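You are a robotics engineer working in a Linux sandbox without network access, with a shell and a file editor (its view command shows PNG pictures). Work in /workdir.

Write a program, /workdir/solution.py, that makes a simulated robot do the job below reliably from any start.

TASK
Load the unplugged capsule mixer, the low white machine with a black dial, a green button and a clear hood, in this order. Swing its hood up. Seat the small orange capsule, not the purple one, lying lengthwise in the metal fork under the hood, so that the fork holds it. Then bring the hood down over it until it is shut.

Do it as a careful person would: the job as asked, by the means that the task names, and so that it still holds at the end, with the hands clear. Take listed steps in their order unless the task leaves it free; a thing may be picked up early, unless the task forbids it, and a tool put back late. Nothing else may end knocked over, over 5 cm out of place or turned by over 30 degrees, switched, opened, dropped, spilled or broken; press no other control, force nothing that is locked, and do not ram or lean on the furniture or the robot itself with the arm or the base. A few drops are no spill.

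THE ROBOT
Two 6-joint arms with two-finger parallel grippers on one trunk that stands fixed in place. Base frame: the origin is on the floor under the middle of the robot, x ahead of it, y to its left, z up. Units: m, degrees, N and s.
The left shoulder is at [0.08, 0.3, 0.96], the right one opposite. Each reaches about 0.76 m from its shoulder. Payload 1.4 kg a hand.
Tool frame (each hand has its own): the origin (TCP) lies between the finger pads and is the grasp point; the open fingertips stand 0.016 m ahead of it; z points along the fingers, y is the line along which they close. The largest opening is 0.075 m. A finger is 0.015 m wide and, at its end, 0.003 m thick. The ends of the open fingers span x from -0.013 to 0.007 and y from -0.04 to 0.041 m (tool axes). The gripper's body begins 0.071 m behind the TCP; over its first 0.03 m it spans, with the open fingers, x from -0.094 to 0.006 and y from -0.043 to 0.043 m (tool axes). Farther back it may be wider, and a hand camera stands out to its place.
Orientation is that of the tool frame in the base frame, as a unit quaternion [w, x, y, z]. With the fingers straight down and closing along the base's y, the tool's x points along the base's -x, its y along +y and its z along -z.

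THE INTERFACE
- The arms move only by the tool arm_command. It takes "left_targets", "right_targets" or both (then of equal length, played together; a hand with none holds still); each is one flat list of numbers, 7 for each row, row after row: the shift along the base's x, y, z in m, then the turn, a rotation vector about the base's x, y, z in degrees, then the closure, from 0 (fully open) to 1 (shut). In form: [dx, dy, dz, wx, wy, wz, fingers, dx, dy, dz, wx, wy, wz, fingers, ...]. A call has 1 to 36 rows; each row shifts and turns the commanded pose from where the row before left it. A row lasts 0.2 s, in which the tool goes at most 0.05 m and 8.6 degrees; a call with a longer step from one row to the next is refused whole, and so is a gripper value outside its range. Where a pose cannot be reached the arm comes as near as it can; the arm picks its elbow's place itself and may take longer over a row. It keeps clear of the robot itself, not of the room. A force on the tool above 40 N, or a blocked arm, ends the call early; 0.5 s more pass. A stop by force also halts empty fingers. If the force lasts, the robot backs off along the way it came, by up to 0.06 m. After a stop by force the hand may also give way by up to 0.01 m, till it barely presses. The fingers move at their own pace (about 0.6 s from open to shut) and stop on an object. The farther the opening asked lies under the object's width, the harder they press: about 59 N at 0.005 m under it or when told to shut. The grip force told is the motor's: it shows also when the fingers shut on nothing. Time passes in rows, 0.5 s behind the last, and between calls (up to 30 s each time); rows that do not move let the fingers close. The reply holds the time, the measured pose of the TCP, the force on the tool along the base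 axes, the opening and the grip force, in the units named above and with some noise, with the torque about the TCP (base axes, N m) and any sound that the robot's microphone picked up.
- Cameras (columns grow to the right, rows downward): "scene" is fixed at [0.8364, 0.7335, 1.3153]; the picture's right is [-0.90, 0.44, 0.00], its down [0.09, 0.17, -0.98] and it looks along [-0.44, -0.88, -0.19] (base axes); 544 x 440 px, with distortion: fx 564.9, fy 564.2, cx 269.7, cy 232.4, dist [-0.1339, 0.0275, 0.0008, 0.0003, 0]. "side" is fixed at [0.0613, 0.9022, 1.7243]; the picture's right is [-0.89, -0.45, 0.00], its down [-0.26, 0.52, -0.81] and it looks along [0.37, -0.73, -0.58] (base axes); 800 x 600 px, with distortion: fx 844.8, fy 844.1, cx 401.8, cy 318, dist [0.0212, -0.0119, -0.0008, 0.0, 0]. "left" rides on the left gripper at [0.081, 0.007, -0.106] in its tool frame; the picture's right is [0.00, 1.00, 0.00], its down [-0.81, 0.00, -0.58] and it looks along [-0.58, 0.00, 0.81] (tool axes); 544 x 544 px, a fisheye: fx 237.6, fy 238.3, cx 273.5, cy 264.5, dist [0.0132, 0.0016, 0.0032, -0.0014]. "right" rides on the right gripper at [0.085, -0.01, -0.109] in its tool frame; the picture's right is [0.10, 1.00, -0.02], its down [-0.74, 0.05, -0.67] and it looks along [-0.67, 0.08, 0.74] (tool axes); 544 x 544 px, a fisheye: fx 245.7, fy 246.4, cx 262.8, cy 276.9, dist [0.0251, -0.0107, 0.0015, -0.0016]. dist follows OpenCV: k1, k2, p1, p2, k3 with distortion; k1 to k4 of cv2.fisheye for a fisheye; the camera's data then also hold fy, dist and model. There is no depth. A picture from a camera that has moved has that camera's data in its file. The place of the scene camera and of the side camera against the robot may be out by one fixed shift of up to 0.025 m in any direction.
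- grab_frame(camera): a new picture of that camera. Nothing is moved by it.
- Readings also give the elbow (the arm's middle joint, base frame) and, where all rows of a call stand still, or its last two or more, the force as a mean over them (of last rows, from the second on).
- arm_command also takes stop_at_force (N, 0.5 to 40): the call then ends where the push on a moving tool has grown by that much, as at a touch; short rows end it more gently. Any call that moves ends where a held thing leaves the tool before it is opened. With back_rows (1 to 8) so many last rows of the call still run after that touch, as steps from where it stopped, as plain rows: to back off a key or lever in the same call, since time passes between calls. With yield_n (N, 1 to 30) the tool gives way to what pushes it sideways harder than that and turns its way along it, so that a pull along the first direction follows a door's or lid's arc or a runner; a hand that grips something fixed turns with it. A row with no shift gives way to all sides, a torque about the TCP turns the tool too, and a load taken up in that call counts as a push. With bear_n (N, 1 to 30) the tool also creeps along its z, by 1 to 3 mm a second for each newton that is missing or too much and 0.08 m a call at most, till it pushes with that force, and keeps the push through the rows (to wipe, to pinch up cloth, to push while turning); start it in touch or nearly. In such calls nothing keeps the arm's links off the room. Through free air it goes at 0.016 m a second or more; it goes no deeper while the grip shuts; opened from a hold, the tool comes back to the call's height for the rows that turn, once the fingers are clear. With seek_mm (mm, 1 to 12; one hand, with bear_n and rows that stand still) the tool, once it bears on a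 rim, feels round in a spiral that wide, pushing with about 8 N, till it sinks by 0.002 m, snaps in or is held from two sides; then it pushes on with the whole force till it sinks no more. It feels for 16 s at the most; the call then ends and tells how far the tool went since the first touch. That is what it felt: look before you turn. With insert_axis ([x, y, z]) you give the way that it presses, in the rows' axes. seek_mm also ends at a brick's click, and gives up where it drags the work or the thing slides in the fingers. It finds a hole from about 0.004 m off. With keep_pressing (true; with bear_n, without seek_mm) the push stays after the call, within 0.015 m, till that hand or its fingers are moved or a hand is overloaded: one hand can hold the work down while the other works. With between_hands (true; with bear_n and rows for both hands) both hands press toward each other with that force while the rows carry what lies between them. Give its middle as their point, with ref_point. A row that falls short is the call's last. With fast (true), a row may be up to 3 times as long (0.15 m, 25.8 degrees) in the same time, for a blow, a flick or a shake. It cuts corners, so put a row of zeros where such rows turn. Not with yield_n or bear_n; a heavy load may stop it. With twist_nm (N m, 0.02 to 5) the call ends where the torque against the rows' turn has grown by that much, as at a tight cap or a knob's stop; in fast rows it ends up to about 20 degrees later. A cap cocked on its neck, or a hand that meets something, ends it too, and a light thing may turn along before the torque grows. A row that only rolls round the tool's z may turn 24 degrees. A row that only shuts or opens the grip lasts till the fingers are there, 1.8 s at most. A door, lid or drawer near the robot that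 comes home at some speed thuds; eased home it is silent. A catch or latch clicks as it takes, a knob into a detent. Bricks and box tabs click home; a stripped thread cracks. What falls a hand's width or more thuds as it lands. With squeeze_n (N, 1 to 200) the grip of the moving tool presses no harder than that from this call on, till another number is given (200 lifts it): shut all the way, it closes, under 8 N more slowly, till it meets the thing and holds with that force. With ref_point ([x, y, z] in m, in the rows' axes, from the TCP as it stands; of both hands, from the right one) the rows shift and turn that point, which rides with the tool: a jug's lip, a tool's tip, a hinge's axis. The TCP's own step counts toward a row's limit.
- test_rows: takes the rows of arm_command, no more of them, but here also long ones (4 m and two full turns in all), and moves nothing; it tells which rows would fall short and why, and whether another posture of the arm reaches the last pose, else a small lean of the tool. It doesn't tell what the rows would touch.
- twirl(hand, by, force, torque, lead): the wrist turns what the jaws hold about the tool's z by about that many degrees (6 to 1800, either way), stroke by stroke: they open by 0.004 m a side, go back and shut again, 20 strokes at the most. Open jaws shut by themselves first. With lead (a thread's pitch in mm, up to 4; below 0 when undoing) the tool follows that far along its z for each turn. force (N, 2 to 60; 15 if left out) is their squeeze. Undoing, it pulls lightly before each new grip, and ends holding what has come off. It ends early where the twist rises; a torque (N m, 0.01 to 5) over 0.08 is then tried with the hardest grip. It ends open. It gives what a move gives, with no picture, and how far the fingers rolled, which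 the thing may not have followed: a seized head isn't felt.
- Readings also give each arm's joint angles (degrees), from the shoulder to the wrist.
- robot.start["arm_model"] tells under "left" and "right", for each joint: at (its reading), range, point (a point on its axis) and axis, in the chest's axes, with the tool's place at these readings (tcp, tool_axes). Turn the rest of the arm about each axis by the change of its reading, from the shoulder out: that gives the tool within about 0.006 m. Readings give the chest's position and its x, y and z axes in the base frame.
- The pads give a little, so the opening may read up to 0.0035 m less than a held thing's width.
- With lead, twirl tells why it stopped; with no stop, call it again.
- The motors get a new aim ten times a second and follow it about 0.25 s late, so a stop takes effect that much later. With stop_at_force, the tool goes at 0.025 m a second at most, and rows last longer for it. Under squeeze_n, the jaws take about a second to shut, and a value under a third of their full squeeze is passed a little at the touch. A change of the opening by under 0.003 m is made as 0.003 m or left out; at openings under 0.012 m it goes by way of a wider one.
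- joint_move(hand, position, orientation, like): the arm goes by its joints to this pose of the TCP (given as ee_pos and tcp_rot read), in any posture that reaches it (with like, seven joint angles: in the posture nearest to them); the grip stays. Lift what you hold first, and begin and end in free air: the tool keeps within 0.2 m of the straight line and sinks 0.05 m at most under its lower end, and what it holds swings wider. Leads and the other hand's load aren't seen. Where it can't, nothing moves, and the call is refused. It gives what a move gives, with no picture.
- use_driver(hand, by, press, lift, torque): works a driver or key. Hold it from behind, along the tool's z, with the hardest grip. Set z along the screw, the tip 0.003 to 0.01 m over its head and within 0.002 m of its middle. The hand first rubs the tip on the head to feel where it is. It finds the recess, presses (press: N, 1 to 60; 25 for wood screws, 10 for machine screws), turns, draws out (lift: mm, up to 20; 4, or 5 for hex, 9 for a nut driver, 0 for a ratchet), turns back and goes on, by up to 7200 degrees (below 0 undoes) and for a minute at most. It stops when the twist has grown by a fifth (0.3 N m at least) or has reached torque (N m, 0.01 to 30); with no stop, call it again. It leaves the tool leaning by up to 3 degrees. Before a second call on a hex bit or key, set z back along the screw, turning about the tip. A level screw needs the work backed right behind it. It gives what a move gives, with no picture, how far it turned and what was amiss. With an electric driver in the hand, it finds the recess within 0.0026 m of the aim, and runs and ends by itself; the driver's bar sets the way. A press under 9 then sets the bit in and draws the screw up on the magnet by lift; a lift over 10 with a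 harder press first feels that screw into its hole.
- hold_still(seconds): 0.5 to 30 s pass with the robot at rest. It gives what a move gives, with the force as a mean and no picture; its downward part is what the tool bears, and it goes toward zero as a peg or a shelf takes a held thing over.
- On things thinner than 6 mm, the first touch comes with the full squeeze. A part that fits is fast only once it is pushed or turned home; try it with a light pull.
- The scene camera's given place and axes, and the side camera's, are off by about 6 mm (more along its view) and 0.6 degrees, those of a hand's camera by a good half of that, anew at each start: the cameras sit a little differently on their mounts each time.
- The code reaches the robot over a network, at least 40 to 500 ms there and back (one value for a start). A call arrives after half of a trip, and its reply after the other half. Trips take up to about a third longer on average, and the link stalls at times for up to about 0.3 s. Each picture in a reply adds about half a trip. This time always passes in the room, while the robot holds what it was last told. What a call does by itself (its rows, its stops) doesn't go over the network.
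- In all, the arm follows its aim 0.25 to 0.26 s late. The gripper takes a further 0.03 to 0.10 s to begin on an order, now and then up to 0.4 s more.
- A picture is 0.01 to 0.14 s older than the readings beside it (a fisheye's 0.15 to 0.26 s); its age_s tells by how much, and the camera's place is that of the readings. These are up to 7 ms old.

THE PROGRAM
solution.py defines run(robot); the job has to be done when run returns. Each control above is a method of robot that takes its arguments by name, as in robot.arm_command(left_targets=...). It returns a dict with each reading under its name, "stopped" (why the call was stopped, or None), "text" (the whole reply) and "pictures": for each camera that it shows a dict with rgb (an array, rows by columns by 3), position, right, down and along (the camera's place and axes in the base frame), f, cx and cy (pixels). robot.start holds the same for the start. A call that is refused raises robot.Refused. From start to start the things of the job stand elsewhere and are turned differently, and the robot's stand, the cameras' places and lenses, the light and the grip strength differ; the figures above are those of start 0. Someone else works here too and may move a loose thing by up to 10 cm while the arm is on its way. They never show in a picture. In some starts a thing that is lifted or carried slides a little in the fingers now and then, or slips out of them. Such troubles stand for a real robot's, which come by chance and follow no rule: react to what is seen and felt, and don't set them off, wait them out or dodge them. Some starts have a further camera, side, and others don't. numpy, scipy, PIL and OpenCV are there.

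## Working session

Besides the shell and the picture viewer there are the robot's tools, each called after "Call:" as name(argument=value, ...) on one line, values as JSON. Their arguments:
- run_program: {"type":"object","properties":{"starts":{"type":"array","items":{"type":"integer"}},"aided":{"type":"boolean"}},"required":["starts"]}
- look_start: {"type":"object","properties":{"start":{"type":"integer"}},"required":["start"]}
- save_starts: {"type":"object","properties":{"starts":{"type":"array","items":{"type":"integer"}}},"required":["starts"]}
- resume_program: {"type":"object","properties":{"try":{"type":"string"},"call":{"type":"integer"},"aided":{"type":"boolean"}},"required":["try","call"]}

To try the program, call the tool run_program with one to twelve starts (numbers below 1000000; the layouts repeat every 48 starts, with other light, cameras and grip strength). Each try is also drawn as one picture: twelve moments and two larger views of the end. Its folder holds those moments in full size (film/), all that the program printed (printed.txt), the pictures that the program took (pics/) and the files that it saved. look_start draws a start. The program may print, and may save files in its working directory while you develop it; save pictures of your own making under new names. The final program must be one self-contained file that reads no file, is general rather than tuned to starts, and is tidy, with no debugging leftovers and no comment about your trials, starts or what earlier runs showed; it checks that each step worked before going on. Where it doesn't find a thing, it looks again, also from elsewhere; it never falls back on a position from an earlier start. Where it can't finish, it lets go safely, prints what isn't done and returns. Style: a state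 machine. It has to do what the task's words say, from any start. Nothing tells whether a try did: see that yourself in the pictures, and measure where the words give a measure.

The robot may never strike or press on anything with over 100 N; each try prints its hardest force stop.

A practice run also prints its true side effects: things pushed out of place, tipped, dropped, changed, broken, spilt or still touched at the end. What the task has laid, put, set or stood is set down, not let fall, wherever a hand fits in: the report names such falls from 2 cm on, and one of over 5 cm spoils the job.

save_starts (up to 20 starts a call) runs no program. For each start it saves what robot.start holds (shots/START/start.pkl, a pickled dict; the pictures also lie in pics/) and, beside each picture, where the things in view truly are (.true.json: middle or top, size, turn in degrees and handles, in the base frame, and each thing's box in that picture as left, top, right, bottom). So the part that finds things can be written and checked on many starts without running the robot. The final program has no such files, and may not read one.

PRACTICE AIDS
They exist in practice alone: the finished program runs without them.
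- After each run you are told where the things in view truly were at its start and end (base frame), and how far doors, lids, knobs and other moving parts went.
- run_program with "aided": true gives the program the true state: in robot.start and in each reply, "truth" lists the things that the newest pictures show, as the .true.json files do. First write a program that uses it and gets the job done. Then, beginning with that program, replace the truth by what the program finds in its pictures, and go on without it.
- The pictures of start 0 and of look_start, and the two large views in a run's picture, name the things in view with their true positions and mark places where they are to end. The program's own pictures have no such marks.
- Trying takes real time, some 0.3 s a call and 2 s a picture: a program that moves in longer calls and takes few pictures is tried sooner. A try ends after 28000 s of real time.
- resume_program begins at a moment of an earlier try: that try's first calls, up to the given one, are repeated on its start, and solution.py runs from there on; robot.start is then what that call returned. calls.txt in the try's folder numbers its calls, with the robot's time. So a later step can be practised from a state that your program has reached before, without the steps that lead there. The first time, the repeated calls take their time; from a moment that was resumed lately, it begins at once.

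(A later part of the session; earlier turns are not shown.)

```bash
cd /workdir && cat src/10*.py src/20*.py src/30*.py src/40*.py
```

```text
import itertools
from collections import Counter, namedtuple

import cv2
import numpy as np
from scipy.linalg import block_diag
from scipy.spatial.transform import Rotation

MM = 0.001
HANDS = ("left", "right")
UP = np.array([0.0, 0.0, 1.0])


class Trouble(Exception):
    """A step did not work out."""


# ---------------------------------------------------------------- geometry

def turn(vector):
    return cv2.Rodrigues(np.asarray(vector, float))[0]


def turn_vector(matrix):
    return Rotation.from_matrix(matrix).as_rotvec()


def unit(v):
    return v / (np.linalg.norm(v, axis=-1, keepdims=True) + 1e-15)


def wrap(degrees, period=360.0):
    return (degrees + period / 2) % period - period / 2


def heading(v):
    return np.degrees(np.arctan2(v[1], v[0]))


def direction(azimuth):
    return turn(UP * np.radians(azimuth))[:, 0]


class Pose:
    """A rigid placement: pose(points) maps points, pose @ other chains."""

    def __init__(self, p=(0, 0, 0), R=None):
        self.p = np.array(p, float)
        self.R = np.eye(3) if R is None else R

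    def __call__(self, points):
        return np.asarray(points, float) @ self.R.T + self.p

    def __matmul__(self, other):
        return Pose(self(other.p), self.R @ other.R)

    def inverse(self):
        return Pose(-self.p @ self.R, self.R.T)

    def shifted(self, by):
        return Pose(self.p + by, self.R)

    def toward(self, other, share):
        spin = turn(share * turn_vector(other.R @ self.R.T))
        return Pose(self.p + share * (other.p - self.p), spin @ self.R)

    def gap(self, other):
        """Distance in m and angle in degrees to another pose."""
        angle = np.linalg.norm(turn_vector(other.R @ self.R.T))
        return np.linalg.norm(other.p - self.p), np.degrees(angle)


def tool_axes(azimuth, tilt, roll=0.0):
    """Fingers tilted from straight down toward the azimuth, and rolled about themselves."""
    a, t, r = np.radians([azimuth, tilt, roll])
    return turn([0, 0, a]) @ turn([0, -t, 0]) @ np.diag([-1.0, 1.0, -1.0]) @ turn([0, 0, r])


def putting(point, place, axes):
    """The tool pose with these axes that brings a point of the tool to a place."""
    return Pose(np.asarray(place) - axes @ point, axes)


def box(xs, ys, zs, radius=0.0):
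    """Corner points (m) of a box given in mm, its edges rounded by the radius."""
    corners = np.array(list(itertools.product(xs, ys, zs)), float)
    if radius:
        outward = np.sign(corners - corners.mean(0))[:, None]
        fan = unit(np.array(list(itertools.product((0.0, 1.0), repeat=3))[1:]))
        corners = (corners[:, None] + radius * outward * (fan - 1)).reshape(-1, 3)
    return corners * MM


def cylinder(first, second, radius):
    """Rim points (m) of a cylinder given in mm that lies along a coordinate axis."""
    angle = np.arange(24) * np.pi / 12
    ring = radius * np.c_[0 * angle, np.cos(angle), np.sin(angle)]
    ring = np.roll(ring, np.abs(np.subtract(first, second)).argmax(), axis=1)
    return np.r_[ring + first, ring + second] * MM


# ---------------------------------------------------------------- shapes
# A part is a convex shape. Its outline is sought where the colour mix (weights of
# red, green and blue) falls outward by at least the contrast, every few pixels.
Part = namedtuple("Part", "body points mix contrast spacing", defaults=(None,) * 3)
DARK = (-0.33, -0.33, -0.33)
ORANGE = (1.0, -0.2, -0.8)

# Mixer and shut hood: origin on the counter under the fork, x to the back, z up.
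# Capsule: origin in its middle, x toward the plunger.
PARTS = {
    "tab": Part("hood", box((-82.5, -60.5), (-29.1, 29.1), (136.5, 143.1), 1.6), (-1.2, 0.4, 0.4), 0.06, 2.5),
    "shell": Part("hood", box((-60.5, 68), (-74.2, 74.2), (96.8, 148.6)), (-1, 0.5, 0.5), 0.012, 6),
    "button": Part("mixer", cylinder((-107.6, -60, 46), (-103.7, -60, 46), 10.8), (-0.8, 0.8, -0.5), 0.05, 2),
    "dial": Part("mixer", cylinder((-121.9, 52, 46), (-103.7, 52, 46), 9.7), DARK, 0.06, 2.5),
    "panel": Part("mixer", box((-103.7, -102.7), (-83.5, 83.5), (16.5, 78.5)), DARK, 0.03, 6),
    "screen": Part("mixer", box((-103.7, -103.6), (-33.1, 16.9), (36.6, 58.5)), (-0.2, 1, -0.8), 0.012, 5),
    "fork": Part("mixer", box((-12, 12), (-21, 21), (104, 115), 1), DARK, 0.04, 2),
    "fork front": Part("mixer", box((-12, -9.5), (-22, 22), (98, 115.5))),
    "fork shadow": Part("mixer", box((-16, -6), (-26, 26), (98, 108))),
    "barrel": Part("capsule", cylinder((-16.5, 0, 0), (8, 0, 0), 6.2), ORANGE, 0.05, 1.5),
    "flange": Part("capsule", box((7.5, 10.5), (-7, 7), (-7, 7), 1), ORANGE, 0.05, 1.5),
    "plunger": Part("capsule", cylinder((10.5, 0, 0), (16.5, 0, 0), 4.8), np.negative(ORANGE), 0.05, 1.5),
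    "halo": Part("capsule", cylinder((-18.5, 0, 0), (18.5, 0, 0), 8.2)),
}
# A part's outline does not show where it blends with another, nor where a nearer one hides it.
BLENDING = {"barrel": ("flange",), "flange": ("barrel",), "fork": ("fork shadow", "halo"), "shell": ("halo",)}
HIDING = {"barrel": ("plunger", "fork front"), "flange": ("plunger", "fork front"), "plunger": ("flange", "fork front"),
          "shell": ("fork",)}
FRONT = ("button", "dial", "panel", "screen")
HOOD = ("tab", "shell")
CAPSULE = ("barrel", "flange", "plunger")

HINGE = np.array([73, 0, 99]) * MM
HOUSING = box((-103, 100), (-105, 105), (-30, 97))
HOUSING_TOP = 95 * MM
FORK_FLOOR = 108 * MM
FORK_RIM = 115 * MM
TAB_HOLD = np.array([-76, 0, 140]) * MM
CAPSULE_LENGTH = 33 * MM
CAPSULE_RADIUS = 7 * MM

# The gripper, in its tool frame.
FULL_OPENING = 75 * MM
FINGERTIP = np.array([3, 0, 18]) * MM
FINGER_END = np.array([0, 0, 16]) * MM
FINGER_CORNER = np.array([7, 0, 16]) * MM
FINGERTIP_HALF_THICKNESS = 1.25 * MM
TAB_PINCH = np.array([-2, 0, 8]) * MM


def hood_pose(angle):
    """The hood in the mixer's frame, swung up by this angle (radians)."""
    swing = turn([0, angle, 0])
    return Pose(HINGE - swing @ HINGE, swing)


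# ---------------------------------------------------------------- pictures

Blob = namedtuple("Blob", "middle area")
# Points of a body, each of which belongs on the line through a pixel across a normal.
# Blur and shine shift the lines of one outline together: swell holds the usual ways (pixels).
Marks = namedtuple("Marks", "body points pixels normals swell")


def point_marks(body, points, pixels):
    """Marks that tie points to pixels in both directions."""
    normals = np.tile(np.eye(2), (len(points), 1))
    return Marks(body, np.repeat(points, 2, axis=0), np.repeat(pixels, 2, axis=0), normals, 0 * normals)


def sample(image, pixels, outside=0):
    """Interpolates an image at a two-dimensional array of pixel positions."""
    return cv2.remap(image, np.float32(pixels), None, cv2.INTER_LINEAR, borderValue=outside)


def blobs(mask, least):
    """Connected patches of a mask, the largest first."""
    _, _, stats, middles = cv2.connectedComponentsWithStats(np.uint8(mask))
    found = [Blob(m, s[4]) for m, s in zip(middles[1:], stats[1:]) if s[4] >= least]
    return sorted(found, key=lambda blob: -blob.area)


def hiding(name, poses):
    """The parts that stand before this one, given the bodies' poses in the camera's frame."""
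    def distance(other):
        return np.linalg.norm(poses[PARTS[other].body](PARTS[other].points.mean(0)))

    return tuple(other for other in HIDING.get(name, ()) if distance(other) < distance(name))


def camera_pose(data):
    axes = np.array([data["right"], data["down"], data["along"]], float).T
    return Pose(data["position"], Rotation.from_matrix(axes).as_matrix())


class Picture:
    """A white-balanced picture of a hand's fisheye camera."""

    def __init__(self, data, hand, joints, opening):
        self.hand, self.joints, self.opening = hand, joints, opening
        self.focal = np.array([data["f"], data["fy"]])
        self.centre = np.array([data["cx"], data["cy"]])
        self.distortion = np.r_[np.asarray(data["dist"])[::-1], 1.0]
        raw = cv2.GaussianBlur(np.float32(data["rgb"]), (0, 0), 0.6)
        level = raw.mean(2)
        self.rgb = raw / np.median(raw[level >= np.percentile(level, 60)], axis=0)
        self.hidden = self.robot_mask()

    def robot_mask(self):
        """Large black areas: the grippers and the rim round the lens."""
        black = np.uint8((self.rgb.mean(2) < 0.42) & (np.ptp(self.rgb, axis=2) < 0.12))
        thick = cv2.morphologyEx(black, cv2.MORPH_OPEN, np.ones((7, 7)))
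        _, labels, stats, _ = cv2.connectedComponentsWithStats(thick)
        mask = thick * (stats[labels, 4] > 2500)
        for _ in range(8):
            mask = cv2.dilate(mask, np.ones((3, 3))) * black
        return np.float32(cv2.dilate(mask, np.ones((5, 5))))

    def colour(self, name):
        r, g, b = self.rgb.transpose(2, 0, 1)
        if name == "teal":
            return ((g + b) / 2 > 1.7 * r + 0.05) & (b > 0.8 * g) & (g > 0.65 * b)
        if name == "green":
            return g > 1.25 * np.maximum(r, b) + 0.03
        if name == "orange":
            return (r > 1.3 * g + 0.02) & (g > 1.2 * b + 0.01) & (r > 0.22)
        return self.rgb.max(2) < 0.38

    def project(self, points):
        """Pixels of points in the camera's frame."""
        side = np.hypot(points[..., 0], points[..., 1]) + 1e-12
        angle = np.arctan2(side, points[..., 2])
        bent = angle * np.polyval(self.distortion, np.minimum(angle, 1.4) ** 2)
        return points[..., :2] * (bent / side)[..., None] * self.focal + self.centre

    def ray(self, pixels):
        flat = (np.asarray(pixels, float) - self.centre) / self.focal
        angle = bent = np.linalg.norm(flat, axis=-1, keepdims=True)
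        for _ in range(8):
            angle = bent / np.polyval(self.distortion, np.minimum(angle, 1.4) ** 2)
        return np.concatenate([unit(flat) * np.sin(angle), np.cos(angle)], axis=-1)

    def shows(self, pixels):
        return sample(self.hidden, pixels[None], 1)[0] < 0.1

    def outline(self, points, pose, spacing):
        """Points, pixels and outward normals along the outline of a convex shape."""
        seen = pose(points)
        ahead = unit(seen.mean(0))
        across = unit(np.cross([0, 1, 0], ahead))
        depth = np.maximum(seen @ ahead, 5 * MM)
        flat = np.c_[seen @ across, seen @ np.cross(ahead, across)] / depth[:, None]
        first = cv2.convexHull(np.float32(1000 * flat), returnPoints=False).ravel()
        second = np.roll(first, -1)
        corners = self.project(seen)
        lengths = np.linalg.norm(corners[second] - corners[first], axis=1) + 1e-9
        ends = np.cumsum(lengths)
        count = max(4, int(ends[-1] / spacing))
        along = (np.arange(count) + 0.5) * ends[-1] / count
        side = np.searchsorted(ends, along)
        span = points[second[side]] - points[first[side]]
        spots = points[second[side]] - ((ends[side] - along) / lengths[side])[:, None] * span
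        pixels = self.project(pose(spots))
        tangents = unit(self.project(pose(spots + 1e-3 * span)) - pixels)
        return spots, pixels, np.c_[tangents[:, 1], -tangents[:, 0]]

    def within(self, name, poses, pixels):
        """How far (pixels) each pixel lies within a part's outline."""
        outline = np.float32(self.outline(PARTS[name].points, poses[PARTS[name].body], 2)[1])
        return np.array([cv2.pointPolygonTest(outline, tuple(pixel), True) for pixel in pixels])

    def edges(self, name, poses, reach):
        """Marks on the edges within reach (pixels) of a part's outline, and how many were sought,
        given the bodies' poses in the camera's frame."""
        part = PARTS[name]
        spots, pixels, normals = self.outline(part.points, poses[part.body], part.spacing)
        sought = self.shows(pixels)
        for cover in BLENDING.get(name, ()) + hiding(name, poses):
            sought &= self.within(cover, poses, pixels) < -0.3
        if name == "plunger":
            sought &= self.within("flange", poses, pixels) > 2
        steps = np.arange(-reach - 1.5, reach + 1.6, 0.5)
        lines = pixels[:, None] + steps[:, None] * normals[:, None]
        level = sample(self.rgb, lines) @ np.float32(part.mix)
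        fall = level[:, :-4] - level[:, 4:]
        fall[sample(self.hidden, lines[:, 2:-2], 1) > 0.1] = np.nan
        before, here, after, steps = fall[:, :-2], fall[:, 1:-1], fall[:, 2:], steps[3:-3]
        score = np.where((here >= before) & (here > after), here, 0) * np.exp(-0.5 * (steps / reach) ** 2)
        rows = np.flatnonzero(sought & (score.max(1) > part.contrast))
        best = rows, score.argmax(1)[rows]
        bend = np.minimum(before[best] - 2 * here[best] + after[best], -1e-9)
        offsets = steps[best[1]] + 0.25 * (before[best] - after[best]) / bend
        found = pixels[rows] + offsets[:, None] * normals[rows]
        extent = ((pixels - pixels.mean(0)) * normals).sum(1)
        swell = np.c_[np.full(len(extent), 0.6), extent / (np.abs(extent).max() + 1e-9)]
        return Marks(part.body, spots[rows], found, normals[rows], swell[rows]), int(sought.sum())

    def fingertip(self, pixel, direction, reach=16):
        """The end of the black finger that points in this direction near this pixel."""
        normal = np.array([-direction[1], direction[0]])
        along = np.arange(-reach - 12, reach, 0.25)
        across = np.arange(-reach - 8, reach + 8, 0.25)
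        patch = sample(self.rgb.max(2), pixel + along[:, None, None] * direction + across[:, None] * normal)
        limit = np.percentile(patch[:40], 4) + 0.12
        for _ in range(2):
            count, labels, stats, _ = cv2.connectedComponentsWithStats(np.uint8(patch < limit))
            rooted = [k for k in range(1, count) if stats[k, 1] == 0]
            finger = labels == max(rooted, key=lambda k: stats[k, 4], default=-1)
            widths = finger.sum(1) / 4
            end = max(np.flatnonzero(widths >= 1.5), default=0)
            if not 40 < end < len(along) - 12:
                return None
            middle = np.nonzero(finger[end - 12:end - 3])[1].mean()
            behind = np.percentile(patch[end - 20:end + 16, max(0, int(middle) - 28):int(middle) + 28], 60)
            limit = (behind + np.median(patch[end - 40:end - 12][finger[end - 40:end - 12]])) / 2
        if behind - limit < 0.1 or not (5 < widths[end - 12] < 9.5 and 8 < widths[end - 40] < 17.5):
            return None
        return pixel + along[end] * direction + (across[0] + middle / 4) * normal


# ---------------------------------------------------------------- arms

class Chain:
    """Kinematics of an arm as its motors read it."""
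    USED = [0, 1, 3, 4, 5, 6]
    ELBOW_LEAST = np.radians(25)

    def __init__(self, start, hand):
        model = start["arm_model"][hand]
        chest = Pose(start["chest position"], np.array(start["chest axes"]).T)
        self.rest = np.radians(model["at"])[self.USED]
        self.low, self.high = (np.radians(model["range"])[self.USED] + np.radians([4, -4])).T
        self.low[2] = self.ELBOW_LEAST
        self.points = chest(np.array(model["point"])[self.USED])
        self.axes = unit(np.array(model["axis"])[self.USED]) @ chest.R.T
        self.tool = chest @ Pose(model["tcp"], Rotation.from_matrix(np.array(model["tool_axes"]).T).as_matrix())

    def links(self, joints):
        """The tool's pose, and a point and the direction of each joint's axis."""
        moved, points, axes = Pose(), [], []
        for point, axis, angle in zip(self.points, self.axes, joints - self.rest):
            points.append(moved(point))
            axes.append(moved.R @ axis)
            spin = turn(axis * angle)
            moved = moved @ Pose(point - spin @ point, spin)
        return moved @ self.tool, np.array(points), np.array(axes)

    def forward(self, joints):
        return self.links(joints)[0]

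    def jacobian(self, joints):
        tool, points, axes = self.links(joints)
        return np.r_[np.cross(axes, tool.p - points).T, axes.T]

    def solve(self, target, joints, forward=None, limited=True):
        """Joint angles near these that bring the tool to the target, and the miss in m."""
        weights = np.array([1, 1, 1, 0.2, 0.2, 0.2])
        miss = np.inf
        for _ in range(40):
            tool = (forward or self.forward)(joints)
            error = weights * np.r_[target.p - tool.p, turn_vector(target.R @ tool.R.T)]
            before, miss = miss, np.linalg.norm(error)
            if miss < 2e-5 or abs(before - miss) < 1e-3 * miss:
                break
            slope = weights[:, None] * self.jacobian(joints)
            step = np.linalg.solve(slope.T @ slope + 2e-5 * np.eye(6), slope.T @ error)
            joints = joints + step * min(1, 0.4 / np.abs(step).max())
            if limited:
                joints = np.clip(joints, self.low, self.high)
        return joints, miss


class Arm:
    """Drives an arm through joint angles, leading each soft joint by its friction, sag and load."""
    FRICTION = np.radians([0.22, 0.62, 0.15, 0.33, 0.22, 0.3])
    PRESLIDE = np.radians([0.2, 0.04, 0.1, 0.3, 0.3, 0.2])
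    STIFFNESS = np.array([80, 80, 80, 10, 10, 10])

    def __init__(self, robot, hand):
        self.robot, self.hand = robot, hand
        self.chain = Chain(robot.start, hand)
        self.base = self.chain.points[0]
        self.read(robot.start)
        self.mount = self.pose.inverse() @ camera_pose(robot.start["pictures"][hand])
        self.aim, self.knows_aim = self.pose, True
        self.aimed_opening = FULL_OPENING
        self.sag = np.zeros(6)
        self.sense = np.zeros(6)

    def read(self, reply):
        w, x, y, z = reply[self.hand + "_tcp_rot"]
        self.pose = Pose(reply[self.hand + "_ee_pos"], Rotation.from_quat([x, y, z, w]).as_matrix())
        rough = np.radians(reply[self.hand + "_joint angles"])[Chain.USED]
        self.joints = self.chain.solve(self.pose, rough, limited=False)[0]
        self.opening = reply[self.hand + "_grip_width"]
        self.force = np.array(reply[self.hand + "_wrist_force"])
        self.clicked = "click" in reply["text"]

    def send(self, poses, **options):
        """Commands the poses in turn, a row or more for each. Tells whether all rows were played."""
        closure = float(np.clip(1 - self.aimed_opening / FULL_OPENING, 0, 1))
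        rows = []
        for pose in poses:
            distance, angle = self.aim.gap(pose)
            count = int(max(distance / 0.045, angle / 8)) + 1
            spin = np.degrees(turn_vector(pose.R @ self.aim.R.T))
            rows += [np.r_[(pose.p - self.aim.p) / count, spin / count, closure]] * count
            self.aim = pose
        for first in range(0, len(rows), 36):
            targets = np.ravel(rows[first:first + 36]).tolist()
            reply = self.robot.arm_command(**{self.hand + "_targets": targets}, **options)
            self.read(reply)
            if reply["stopped"] or "out of reach" in reply["text"]:
                self.aim, self.knows_aim = self.pose, False
                return False
        return True

    def joint_path(self, stops):
        """Rows of joint angles through these stops."""
        path = []
        for start, end in zip([self.joints] + stops, stops):
            rough = [self.chain.forward(joints) for joints in np.linspace(start, end, 7)]
            distance, angle = 6 * np.max([a.gap(b) for a, b in zip(rough, rough[1:])], axis=0)
            count = int(max(distance / 0.025, angle / 5.5, np.abs(end - start).max() / 0.12)) + 1
            path += list(np.linspace(start, end, count + 1)[1:])
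        return path

    def follow(self, path, push=None):
        """Plays joint angles row by row, the tool pushing with this force (N, base axes), and tells whether
        it got through. A move without a push goes through free air: it teaches the sag, or the aim after a stop."""
        poses = []
        for before, joints in zip([self.joints] + path, path):
            way = np.sign(joints - before)
            self.sense = way + (self.sense - way) * np.exp(-np.abs(joints - before) / self.PRESLIDE)
            give = 0 if push is None else push @ self.chain.jacobian(joints)[:3] / self.STIFFNESS
            poses.append(self.chain.forward(joints + self.sag + self.sense * self.FRICTION + give))
        played = self.send(poses + poses[-1:])
        if played and push is None:
            astray, missing = self.pose.gap(self.chain.forward(path[-1]))[0], path[-1] - self.joints
            if self.knows_aim and astray > 16 * MM:
                played = False
            elif np.abs(missing).max() < np.radians(1.3) and astray < 10 * MM:
                self.sag = np.clip(self.sag + 0.3 * missing, -0.02, 0.02)
            elif not self.knows_aim:
                self.aim = self.chain.forward(self.joints + self.sag + self.sense * self.FRICTION)
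            self.knows_aim = played
        return played

    def grip(self, opening, **options):
        """Moves the fingers alone and returns the opening that they reach."""
        if opening != self.aimed_opening:
            self.aimed_opening = opening
            self.send([self.aim] * 2, **options)
        return self.opening

    def picture(self):
        data = self.robot.grab_frame(camera=self.hand)["pictures"][self.hand]
        tool = camera_pose(data) @ self.mount.inverse()
        self.joints = self.chain.solve(tool, self.joints, limited=False)[0]
        return Picture(data, self.hand, self.joints, self.opening)
```

```bash
cd /workdir && cat src/50*.py src/60*.py
```

```text
# ---------------------------------------------------------------- belief

Fit = namedtuple("Fit", "state covariance matched sought")


def share(fit, names):
    """How much of the visible outlines of these parts a fit explains."""
    return sum(fit.matched.get(n, 0) for n in names) / max(1, sum(fit.sought.get(n, 0) for n in names))


class Belief:
    """A Kalman filter over where the things are and how each arm's readings are off."""
    # The mixer has a place and a yaw. The capsule has a place, yaw, pitch and roll:
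    # in the tool's frame while it is held, else in the room with heights from the counter.
    MIXER, HOOD_ANGLE, CAPSULE = np.arange(4), np.array([4]), np.arange(5, 11)
    ARM = {"left": np.arange(11, 35), "right": np.arange(35, 59)}
    # An arm's errors: joint play, joint offsets, bending under its weight,
    # shift of the whole arm, turn and shift of the camera on its bracket.
    PLAY = np.radians([0.12, 0.12, 0.15, 0.3, 0.3, 0.35])
    ARM_SPREAD = np.r_[PLAY, np.radians([0.7, 0.7, 0.8, 3, 1.5, 3]), [0.03] * 3,
                       [5 * MM] * 3, np.radians([0.45] * 3), [3 * MM] * 3]

    def __init__(self, arms):
        self.arms = arms
        self.holder = None
        self.state = np.zeros(59)
        self.covariance = np.diag(np.r_[np.ones(11), self.ARM_SPREAD, self.ARM_SPREAD] ** 2)
        self.seen_at = {hand: arm.joints for hand, arm in arms.items()}
        self.rest_slope = {hand: arm.chain.jacobian(arm.chain.rest) for hand, arm in arms.items()}
        self.lose_capsule()

    @property
    def mixer(self):
        return self.body("mixer", self.state)

    @property
    def capsule(self):
        return self.body("capsule", self.state)

    @property
    def hood_angle(self):
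        return np.degrees(self.state[4])

    def body(self, name, state):
        if name == "capsule":
            capsule = Pose(state[5:8], Rotation.from_euler("ZYX", state[8:11]).as_matrix())
            return self.tool(self.holder, state=state) @ capsule if self.holder else capsule.shifted(UP * state[2])
        mixer = Pose(state[:3], turn([0, 0, state[3]]))
        return mixer @ hood_pose(state[4]) if name == "hood" else mixer

    def tool(self, hand, joints=None, state=None):
        """Where the tool truly is at these joint readings."""
        chain, rest = self.arms[hand].chain, self.rest_slope[hand]
        joints = self.arms[hand].joints if joints is None else joints
        errors = (self.state if state is None else state)[self.ARM[hand]]
        bending = np.r_[0, errors[12:15], 0, 0] * (chain.jacobian(joints)[2] - rest[2])
        tool = chain.forward(joints + errors[:6] + errors[6:12] + bending)
        return tool.shifted(errors[15:18] - rest[:3] @ errors[6:12])

    def mount(self, hand, state=None):
        errors = (self.state if state is None else state)[self.ARM[hand]]
        return self.arms[hand].mount @ Pose(errors[21:24], turn(errors[18:21]))

    def camera(self, picture, state=None):
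        return self.tool(picture.hand, picture.joints, state) @ self.mount(picture.hand, state)

    def joints_for(self, hand, pose, near=None):
        """Joint readings at which the tool truly has this pose, or None."""
        chain = self.arms[hand].chain
        joints, miss = chain.solve(pose, chain.rest if near is None else near, lambda q: self.tool(hand, q))
        return joints if miss < 0.5 * MM else None

    def forget(self, where, spread, values=None):
        self.covariance[where, :] = self.covariance[:, where] = 0
        self.covariance[where, where] = np.square(spread)
        if values is not None:
            self.state[where] = values

    def loosen(self, where, spread):
        self.covariance[where, where] += np.square(spread)

    def lay_capsule(self, place, yaw, level, spread):
        """The capsule lies on a top at this height over the counter, its place known to within the spread.
        In the fork it may also be propped up by the walls."""
        height, pitch, roll = (3 * MM, 0.1, 0.3) if level >= FORK_FLOOR else (0.3 * MM, 0.01, 0.01)
        self.holder = None
        self.forget(self.CAPSULE, [spread, spread, height, min(0.5, 30 * spread), pitch, roll],
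                    [place[0], place[1], level + CAPSULE_RADIUS, np.radians(yaw), 0, 0])

    def lose_capsule(self):
        """Nothing is known of the capsule; it is kept out of every view."""
        self.lay_capsule((0, 0), 0, -1, 1)

    def take_capsule(self, hand):
        """Shutting fingers have centred the capsule and turned it square to their pads."""
        held = self.tool(hand).inverse() @ self.capsule
        axis = held.R[:, 0]
        squared = unit(axis * ([0, 1, 0] if abs(axis[1]) > 0.7 else [1, 0, 1]))
        angles = Rotation.from_matrix(turn(np.cross(axis, squared)) @ held.R).as_euler("ZYX")
        self.holder = hand
        self.forget(self.CAPSULE, [MM, 0.5 * MM, MM, 0.03, 0.03, 0.1], np.r_[held.p * [1, 0, 1], angles])

    def accept(self, fit):
        self.state, self.covariance = fit.state.copy(), fit.covariance.copy()

    def arrive(self, picture):
        """The joints' play is partly new after each move; the fingertips locate the camera."""
        hand, play = picture.hand, self.ARM[picture.hand][:6]
        kept = 0.93 * np.exp(-np.linalg.norm(picture.joints - self.seen_at[hand]) / 0.7)
        self.seen_at[hand] = picture.joints
        self.state[play] *= kept
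        self.covariance[play, :] *= kept
        self.covariance[:, play] *= kept
        self.loosen(play, self.PLAY * np.sqrt(1 - kept ** 2))
        if picture.opening < 0.6 * FULL_OPENING:
            return
        marks = []
        for side in (-1, 1):
            tip = FINGERTIP + [0, side * (picture.opening / 2 + FINGERTIP_HALF_THICKNESS), 0]
            root = tip + np.array([0, side * 2.5, -16]) * MM
            expected, behind = picture.project(self.mount(hand).inverse()([tip, root]))
            found = picture.fingertip(expected, unit(expected - behind))
            if found is not None:
                marks += [point_marks("tool", [tip], [found])] * 4
        if marks:
            state = self.adjust(picture, marks, self.state, 4)[0]
            self.state, self.covariance, _ = self.adjust(picture, marks, state, 1)

    def in_view(self, picture, state):
        """Each body's pose in the camera's frame."""
        to_camera = self.camera(picture, state).inverse()
        poses = {name: to_camera @ self.body(name, state) for name in ("mixer", "hood", "capsule")}
        return dict(poses, tool=self.mount(picture.hand, state).inverse())

    def misses(self, picture, marks, state):
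        poses = self.in_view(picture, state)
        return np.concatenate([((picture.project(poses[m.body](m.points)) - m.pixels) * m.normals).sum(1)
                               for m in marks])

    def adjust(self, picture, marks, state, noise):
        """The state that best agrees with the belief and with marks this noisy (pixels),
        its covariance, and by how much it misses the marks."""
        misses = self.misses(picture, marks, state)
        slope = np.zeros((len(misses), len(state)))
        for k in np.r_[:11, self.ARM[picture.hand]]:
            nudged = state.copy()
            nudged[k] += 1e-6
            slope[:, k] = (self.misses(picture, marks, nudged) - misses) / 1e-6
        size, swell = len(state), block_diag(*[m.swell for m in marks])
        slope = np.c_[slope, swell]
        known = block_diag(np.linalg.inv(self.covariance), np.eye(swell.shape[1]))
        change = np.r_[state - self.state, np.zeros(swell.shape[1])]
        for _ in range(4):
            weighted = slope.T / (noise ** 2 + (misses / 0.7) ** 2)
            information = known + weighted @ slope
            change -= np.linalg.solve(information, weighted @ misses + known @ change)
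            state = self.state + change[:size]
            misses = self.misses(picture, marks, state) + swell @ change[size:]
        covariance = np.linalg.inv(information)[:size, :size]
        return state, (covariance + covariance.T) / 2, np.split(misses, np.cumsum([len(m.points) for m in marks]))

    def fit(self, picture, names, reaches, state=None):
        """Draws the outlines of these parts onto the picture's edges, from coarse to fine."""
        state = self.state if state is None else state
        covariance, found, misses = self.covariance, {}, []
        for reach in reaches:
            poses = self.in_view(picture, state)
            found = {name: picture.edges(name, poses, reach) for name in names}
            state, covariance, misses = self.adjust(picture, [marks for marks, _ in found.values()], state, reach / 2.5)
        matched = {name: int((np.abs(miss) < 1.3).sum()) for name, miss in zip(names, misses)}
        return Fit(state, covariance, matched, {name: sought for name, (_, sought) in found.items()})


# ---------------------------------------------------------------- finding things

class Sight:
    """Finds the mixer and the capsule in pictures and keeps the belief up to date."""

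    def __init__(self, belief):
        self.belief = belief
        self.knows_mixer = False

    def mixer_parts(self, picture, state):
        """The mixer's parts that face this camera."""
        eye = self.belief.in_view(picture, state)["mixer"].inverse().p
        names = HOOD
        if unit(PARTS["panel"].points.mean(0) - eye)[0] > 0.42:
            names += FRONT
        if state[4] > np.radians(45) and eye[2] > FORK_FLOOR:
            names += ("fork",)
        return names

    def fit_mixer(self, picture, state):
        return self.belief.fit(picture, self.mixer_parts(picture, state), (6, 4, 2.5, 2.5), state)

    @staticmethod
    def whole(fit):
        """Whether a fit explains the tab, the button and the dial."""
        return all(fit.sought.get(n, 0) >= 10 and share(fit, [n]) > 0.55 for n in ("tab", "button", "dial"))

    def anchored_states(self, picture):
        """The believed state, and then states that put the button on a green patch near its expected pixel."""
        belief = self.belief
        yield belief.state
        button = PARTS["button"].points.mean(0)
        expected = picture.project(belief.in_view(picture, belief.state)["mixer"](button))
        for blob in blobs(picture.colour("green"), 12):
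            if np.linalg.norm(blob.middle - expected) < 45:
                marks, state = [point_marks("mixer", [button], [blob.middle])] * 30, belief.state
                for noise in (20, 4):
                    state = belief.adjust(picture, marks, state, noise)[0]
                yield state

    def track_mixer(self, picture):
        """Refines the belief by what shows of a mixer that is about where it is expected."""
        for state in self.anchored_states(picture):
            fit = self.fit_mixer(picture, state)
            bold = [share(fit, [n]) > 0.55 for n in ("tab", "button", "dial", "fork") if fit.sought.get(n, 0) >= 10]
            if sum(bold) >= max(1, len(bold) - 1) and share(fit, fit.sought) > 0.45 and sum(fit.matched.values()) > 30:
                self.belief.accept(fit)
                return True
        return False

    def tab_angle(self, picture):
        """The hood's angle (radians) that puts its tab on the most teal."""
        mixer = self.belief.in_view(picture, self.belief.state)["mixer"]
        angles = np.radians(np.arange(0, 101))
        probes = PARTS["tab"].points.mean(0) + np.outer([-20, 0, 20, -42, 42], [0, MM, 0])
        pixels = picture.project(np.array([mixer(hood_pose(angle)(probes)) for angle in angles]))
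        score = sample(cv2.GaussianBlur(np.float32(picture.colour("teal")), (0, 0), 5), pixels) @ [1, 1, 1, -1, -1]
        return angles[score.argmax()] if score.max() > 0.2 else self.belief.state[4]

    def mixer_guesses(self, picture, angle):
        """Mixer poses (camera frame) that put a tab and a dial beside a green patch, best first."""
        to_camera = self.belief.camera(picture).R.T
        teal, black = (cv2.GaussianBlur(np.float32(mask), (0, 0), 1.5) for mask in
                       (picture.colour("teal"), picture.colour("black") * (1 - picture.hidden)))
        button, dial = PARTS["button"].points.mean(0), PARTS["dial"].points.mean(0)
        tab = hood_pose(angle)(PARTS["tab"].points.mean(0))
        probes = np.r_[tab + np.outer([-22, 0, 22, -42, 42], [0, MM, 0]),
                       dial + np.outer([0, -24, 24], [0, 0, MM])] - button
        guesses = []
        for blob in blobs(picture.colour("green"), 12)[:8]:
            ray = picture.ray(blob.middle)
            facing_range = picture.focal[0] * 10.8 * MM * np.sqrt(np.pi / blob.area)
            places = facing_range * np.geomspace(0.45, 1.3, 40)[:, None] * ray
            turns = np.array([turn(ray * roll) @ to_camera @ turn([0, 0, yaw])
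                              for yaw in np.radians(heading(ray @ to_camera) + np.arange(-78, 79, 3))
                              for roll in np.radians([-6, -3, 0, 3, 6])])
            pixels = picture.project((probes @ turns.transpose(0, 2, 1))[:, None] + places[:, None])
            pixels = pixels.reshape(-1, len(probes), 2)
            score = (np.maximum(sample(teal, pixels[:, :5]) @ [1, 1, 1, -1, -1], 0) / 3
                     * np.maximum(sample(black, pixels[:, 5:]) @ [1, -0.5, -0.5], 0))
            which, where = divmod(score.argmax(), len(places))
            if score.max() > 0.15:
                guesses.append((score.max(), Pose(places[where] - turns[which] @ button, turns[which])))
        return [pose for _, pose in sorted(guesses, key=lambda guess: -guess[0])]

    def search_mixer(self, picture, angle, anywhere):
        """Searches the whole picture for the mixer with its hood at about this angle."""
        belief = self.belief
        before = Fit(belief.state.copy(), belief.covariance.copy(), {}, {})
        tab = hood_pose(angle)(PARTS["tab"].points.mean(0) + np.outer([-22, 22], [0, MM, 0]))
        keys = np.r_[tab, [PARTS["button"].points.mean(0), PARTS["dial"].points.mean(0)]]
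        for guess in self.mixer_guesses(picture, angle):
            belief.forget(belief.HOOD_ANGLE, 0.1, angle)
            if anywhere:
                placed = belief.camera(picture) @ guess
                belief.forget(belief.MIXER, [0.1, 0.1, 0.1, 0.5], [*placed.p, np.radians(heading(placed.R[:, 0]))])
            marks, state = [point_marks("mixer", keys, picture.project(guess(keys)))] * 4, belief.state
            for noise in (20, 4):
                state = belief.adjust(picture, marks, state, noise)[0]
            fit = self.fit_mixer(picture, belief.fit(picture, ("tab", "button", "dial"), (7, 4), state).state)
            if self.whole(fit):
                belief.accept(fit)
                self.knows_mixer = True
                return True
            belief.accept(before)
        return False

    def find_mixer(self, picture):
        """Finds the mixer and measures its hood's angle, first where the mixer is expected."""
        belief = self.belief
        if self.knows_mixer:
            before = Fit(belief.state.copy(), belief.covariance.copy(), {}, {})
            belief.forget(belief.HOOD_ANGLE, 0.1, self.tab_angle(picture))
            fit = self.fit_mixer(picture, belief.state)
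            belief.accept(fit if self.whole(fit) else before)
            if self.whole(fit) or self.search_mixer(picture, belief.state[4], anywhere=False):
                return True
        angles = [belief.state[4], *np.radians(np.arange(0, 101, 12.5))]
        return any(self.search_mixer(picture, angle, anywhere=True) for angle in angles)

    def capsule_spots(self, picture):
        """Places and levels of orange patches of the capsule's size, on the mixer or on the counter."""
        camera, mixer, spots = self.belief.camera(picture), self.belief.mixer, []
        for blob in blobs(picture.colour("orange"), 15)[:8]:
            ray = camera.R @ picture.ray(blob.middle)
            for level, half_sizes in ((FORK_FLOOR + 3 * MM, (0.02, 0.026)), (HOUSING_TOP, (0.1, 0.1)), (0, (2, 2))):
                distance = (mixer.p[2] + level + CAPSULE_RADIUS - camera.p[2]) / min(ray[2], -1e-3)
                place = camera.p + distance * ray
                size = np.sqrt(blob.area) * distance / picture.focal[0]
                if (np.abs(mixer.inverse()(place)[:2]) < half_sizes).all():
                    if distance < 0.7 and 10 * MM < size < 26 * MM:
                        spots.append((place, level))
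                    break
        return spots

    def track_capsule(self, picture):
        """Refines the belief by a capsule that is about where it is expected."""
        fit = self.belief.fit(picture, CAPSULE, (9, 5, 2.5, 2.5))
        shift, angle = self.belief.capsule.gap(self.belief.body("capsule", fit.state))
        overlap = capsule_overlap(picture, self.belief.in_view(picture, fit.state))
        good = overlap > 0.63 and share(fit, CAPSULE) > 0.55 and shift < 12 * MM and angle < 25
        if good:
            self.belief.accept(fit)
        return good

    def find_capsule(self, picture):
        """Searches the whole picture for the lying capsule."""
        belief, fits = self.belief, []
        before = Fit(belief.state.copy(), belief.covariance.copy(), {}, {})
        to_camera = belief.camera(picture).inverse()
        yaws = np.arange(0, 360, 10)
        for spot, level in self.capsule_spots(picture):
            poses = [Pose(spot, turn([0, 0, yaw])) @ Pose([3 * MM, 0, 0]) for yaw in np.radians(yaws)]
            scores = np.array([capsule_overlap(picture, {"capsule": to_camera @ pose, "mixer": to_camera @ belief.mixer})
                               for pose in poses])
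            peaks = np.flatnonzero((scores >= np.roll(scores, 1)) & (scores > np.roll(scores, -1)) & (scores > 0.5))
            for k in sorted(peaks, key=lambda k: -scores[k])[:4]:
                belief.lay_capsule(poses[k].p, yaws[k], level, 0.05)
                fit = belief.fit(picture, CAPSULE, (3, 2.5, 2.5))
                fits.append((capsule_overlap(picture, belief.in_view(picture, fit.state)), fit))
        overlap, fit = max(fits, key=lambda pair: pair[0], default=(0, None))
        good = overlap > 0.66 and share(fit, CAPSULE) > 0.6
        belief.accept(fit if good else before)
        return good

    def clutter(self, picture):
        """Places (x, y) on the counter that other coloured or dark things cover."""
        rgb = cv2.GaussianBlur(picture.rgb, (0, 0), 1)
        mask = np.uint8((np.ptp(rgb, axis=2) > 0.3 * rgb.max(2) + 0.03) | (rgb.max(2) < 0.35))
        mixer = self.belief.in_view(picture, self.belief.state)["mixer"]
        for shape in (box((-125, 104), (-109, 109), (-3, 104)), hood_pose(self.belief.state[4])(PARTS["shell"].points)):
            cv2.fillPoly(mask, [np.int32(picture.outline(shape, mixer, 8)[1])], 0)
        excused = cv2.dilate(np.maximum(picture.hidden, picture.colour("orange")), np.ones((9, 9)))
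        camera = self.belief.camera(picture)
        rays = picture.ray(np.argwhere((mask > 0) & (excused == 0))[:, ::-1]) @ camera.R.T
        rays = rays[rays[:, 2] < -0.2]
        places = camera.p + rays * (self.belief.mixer.p[2] + CAPSULE_RADIUS - camera.p[2]) / rays[:, 2:]
        places = places[self.belief.mixer.inverse()(places)[:, 0] > -0.17]
        return np.unique(np.round(places[:, :2] / (5 * MM)), axis=0) * 5 * MM


def capsule_overlap(picture, poses):
    """How well (0 to 1) the capsule covers the orange around it, given the bodies' poses in the camera's frame."""
    def outline(name):
        return picture.outline(PARTS[name].points, poses[PARTS[name].body], 1)[1]

    shown = [outline("barrel"), outline("flange")]
    low = np.floor(np.vstack(shown).min(0)) - 6
    width, height = np.minimum(np.ceil(np.vstack(shown).max(0)) + 7 - low, 200).astype(int)
    drawn = np.zeros((4 * height, 4 * width), np.float32)
    for value, outlines in ((1, shown), (0, map(outline, hiding("flange", poses)))):
        for pixels in outlines:
            cv2.fillPoly(drawn, [np.int32(np.round((pixels - low) * 4 + 1.5))], value)
    drawn = cv2.GaussianBlur(cv2.resize(drawn, (width, height), interpolation=cv2.INTER_AREA), (0, 0), 0.9)
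    grid = low + np.dstack(np.meshgrid(np.arange(width), np.arange(height)))
    orange = sample(picture.rgb, grid) @ np.float32(ORANGE)
    orange -= np.median(np.r_[orange[0], orange[-1], orange[:, 0], orange[:, -1]]) + 0.03
    orange = np.clip(orange / max(0.6 * np.percentile(orange, 95), 0.1), 0, 1)
    visible = sample(picture.hidden, grid, 1) < 0.1
    return np.minimum(drawn, orange)[visible].sum() / (np.maximum(drawn, orange)[visible].sum() + 1)
```

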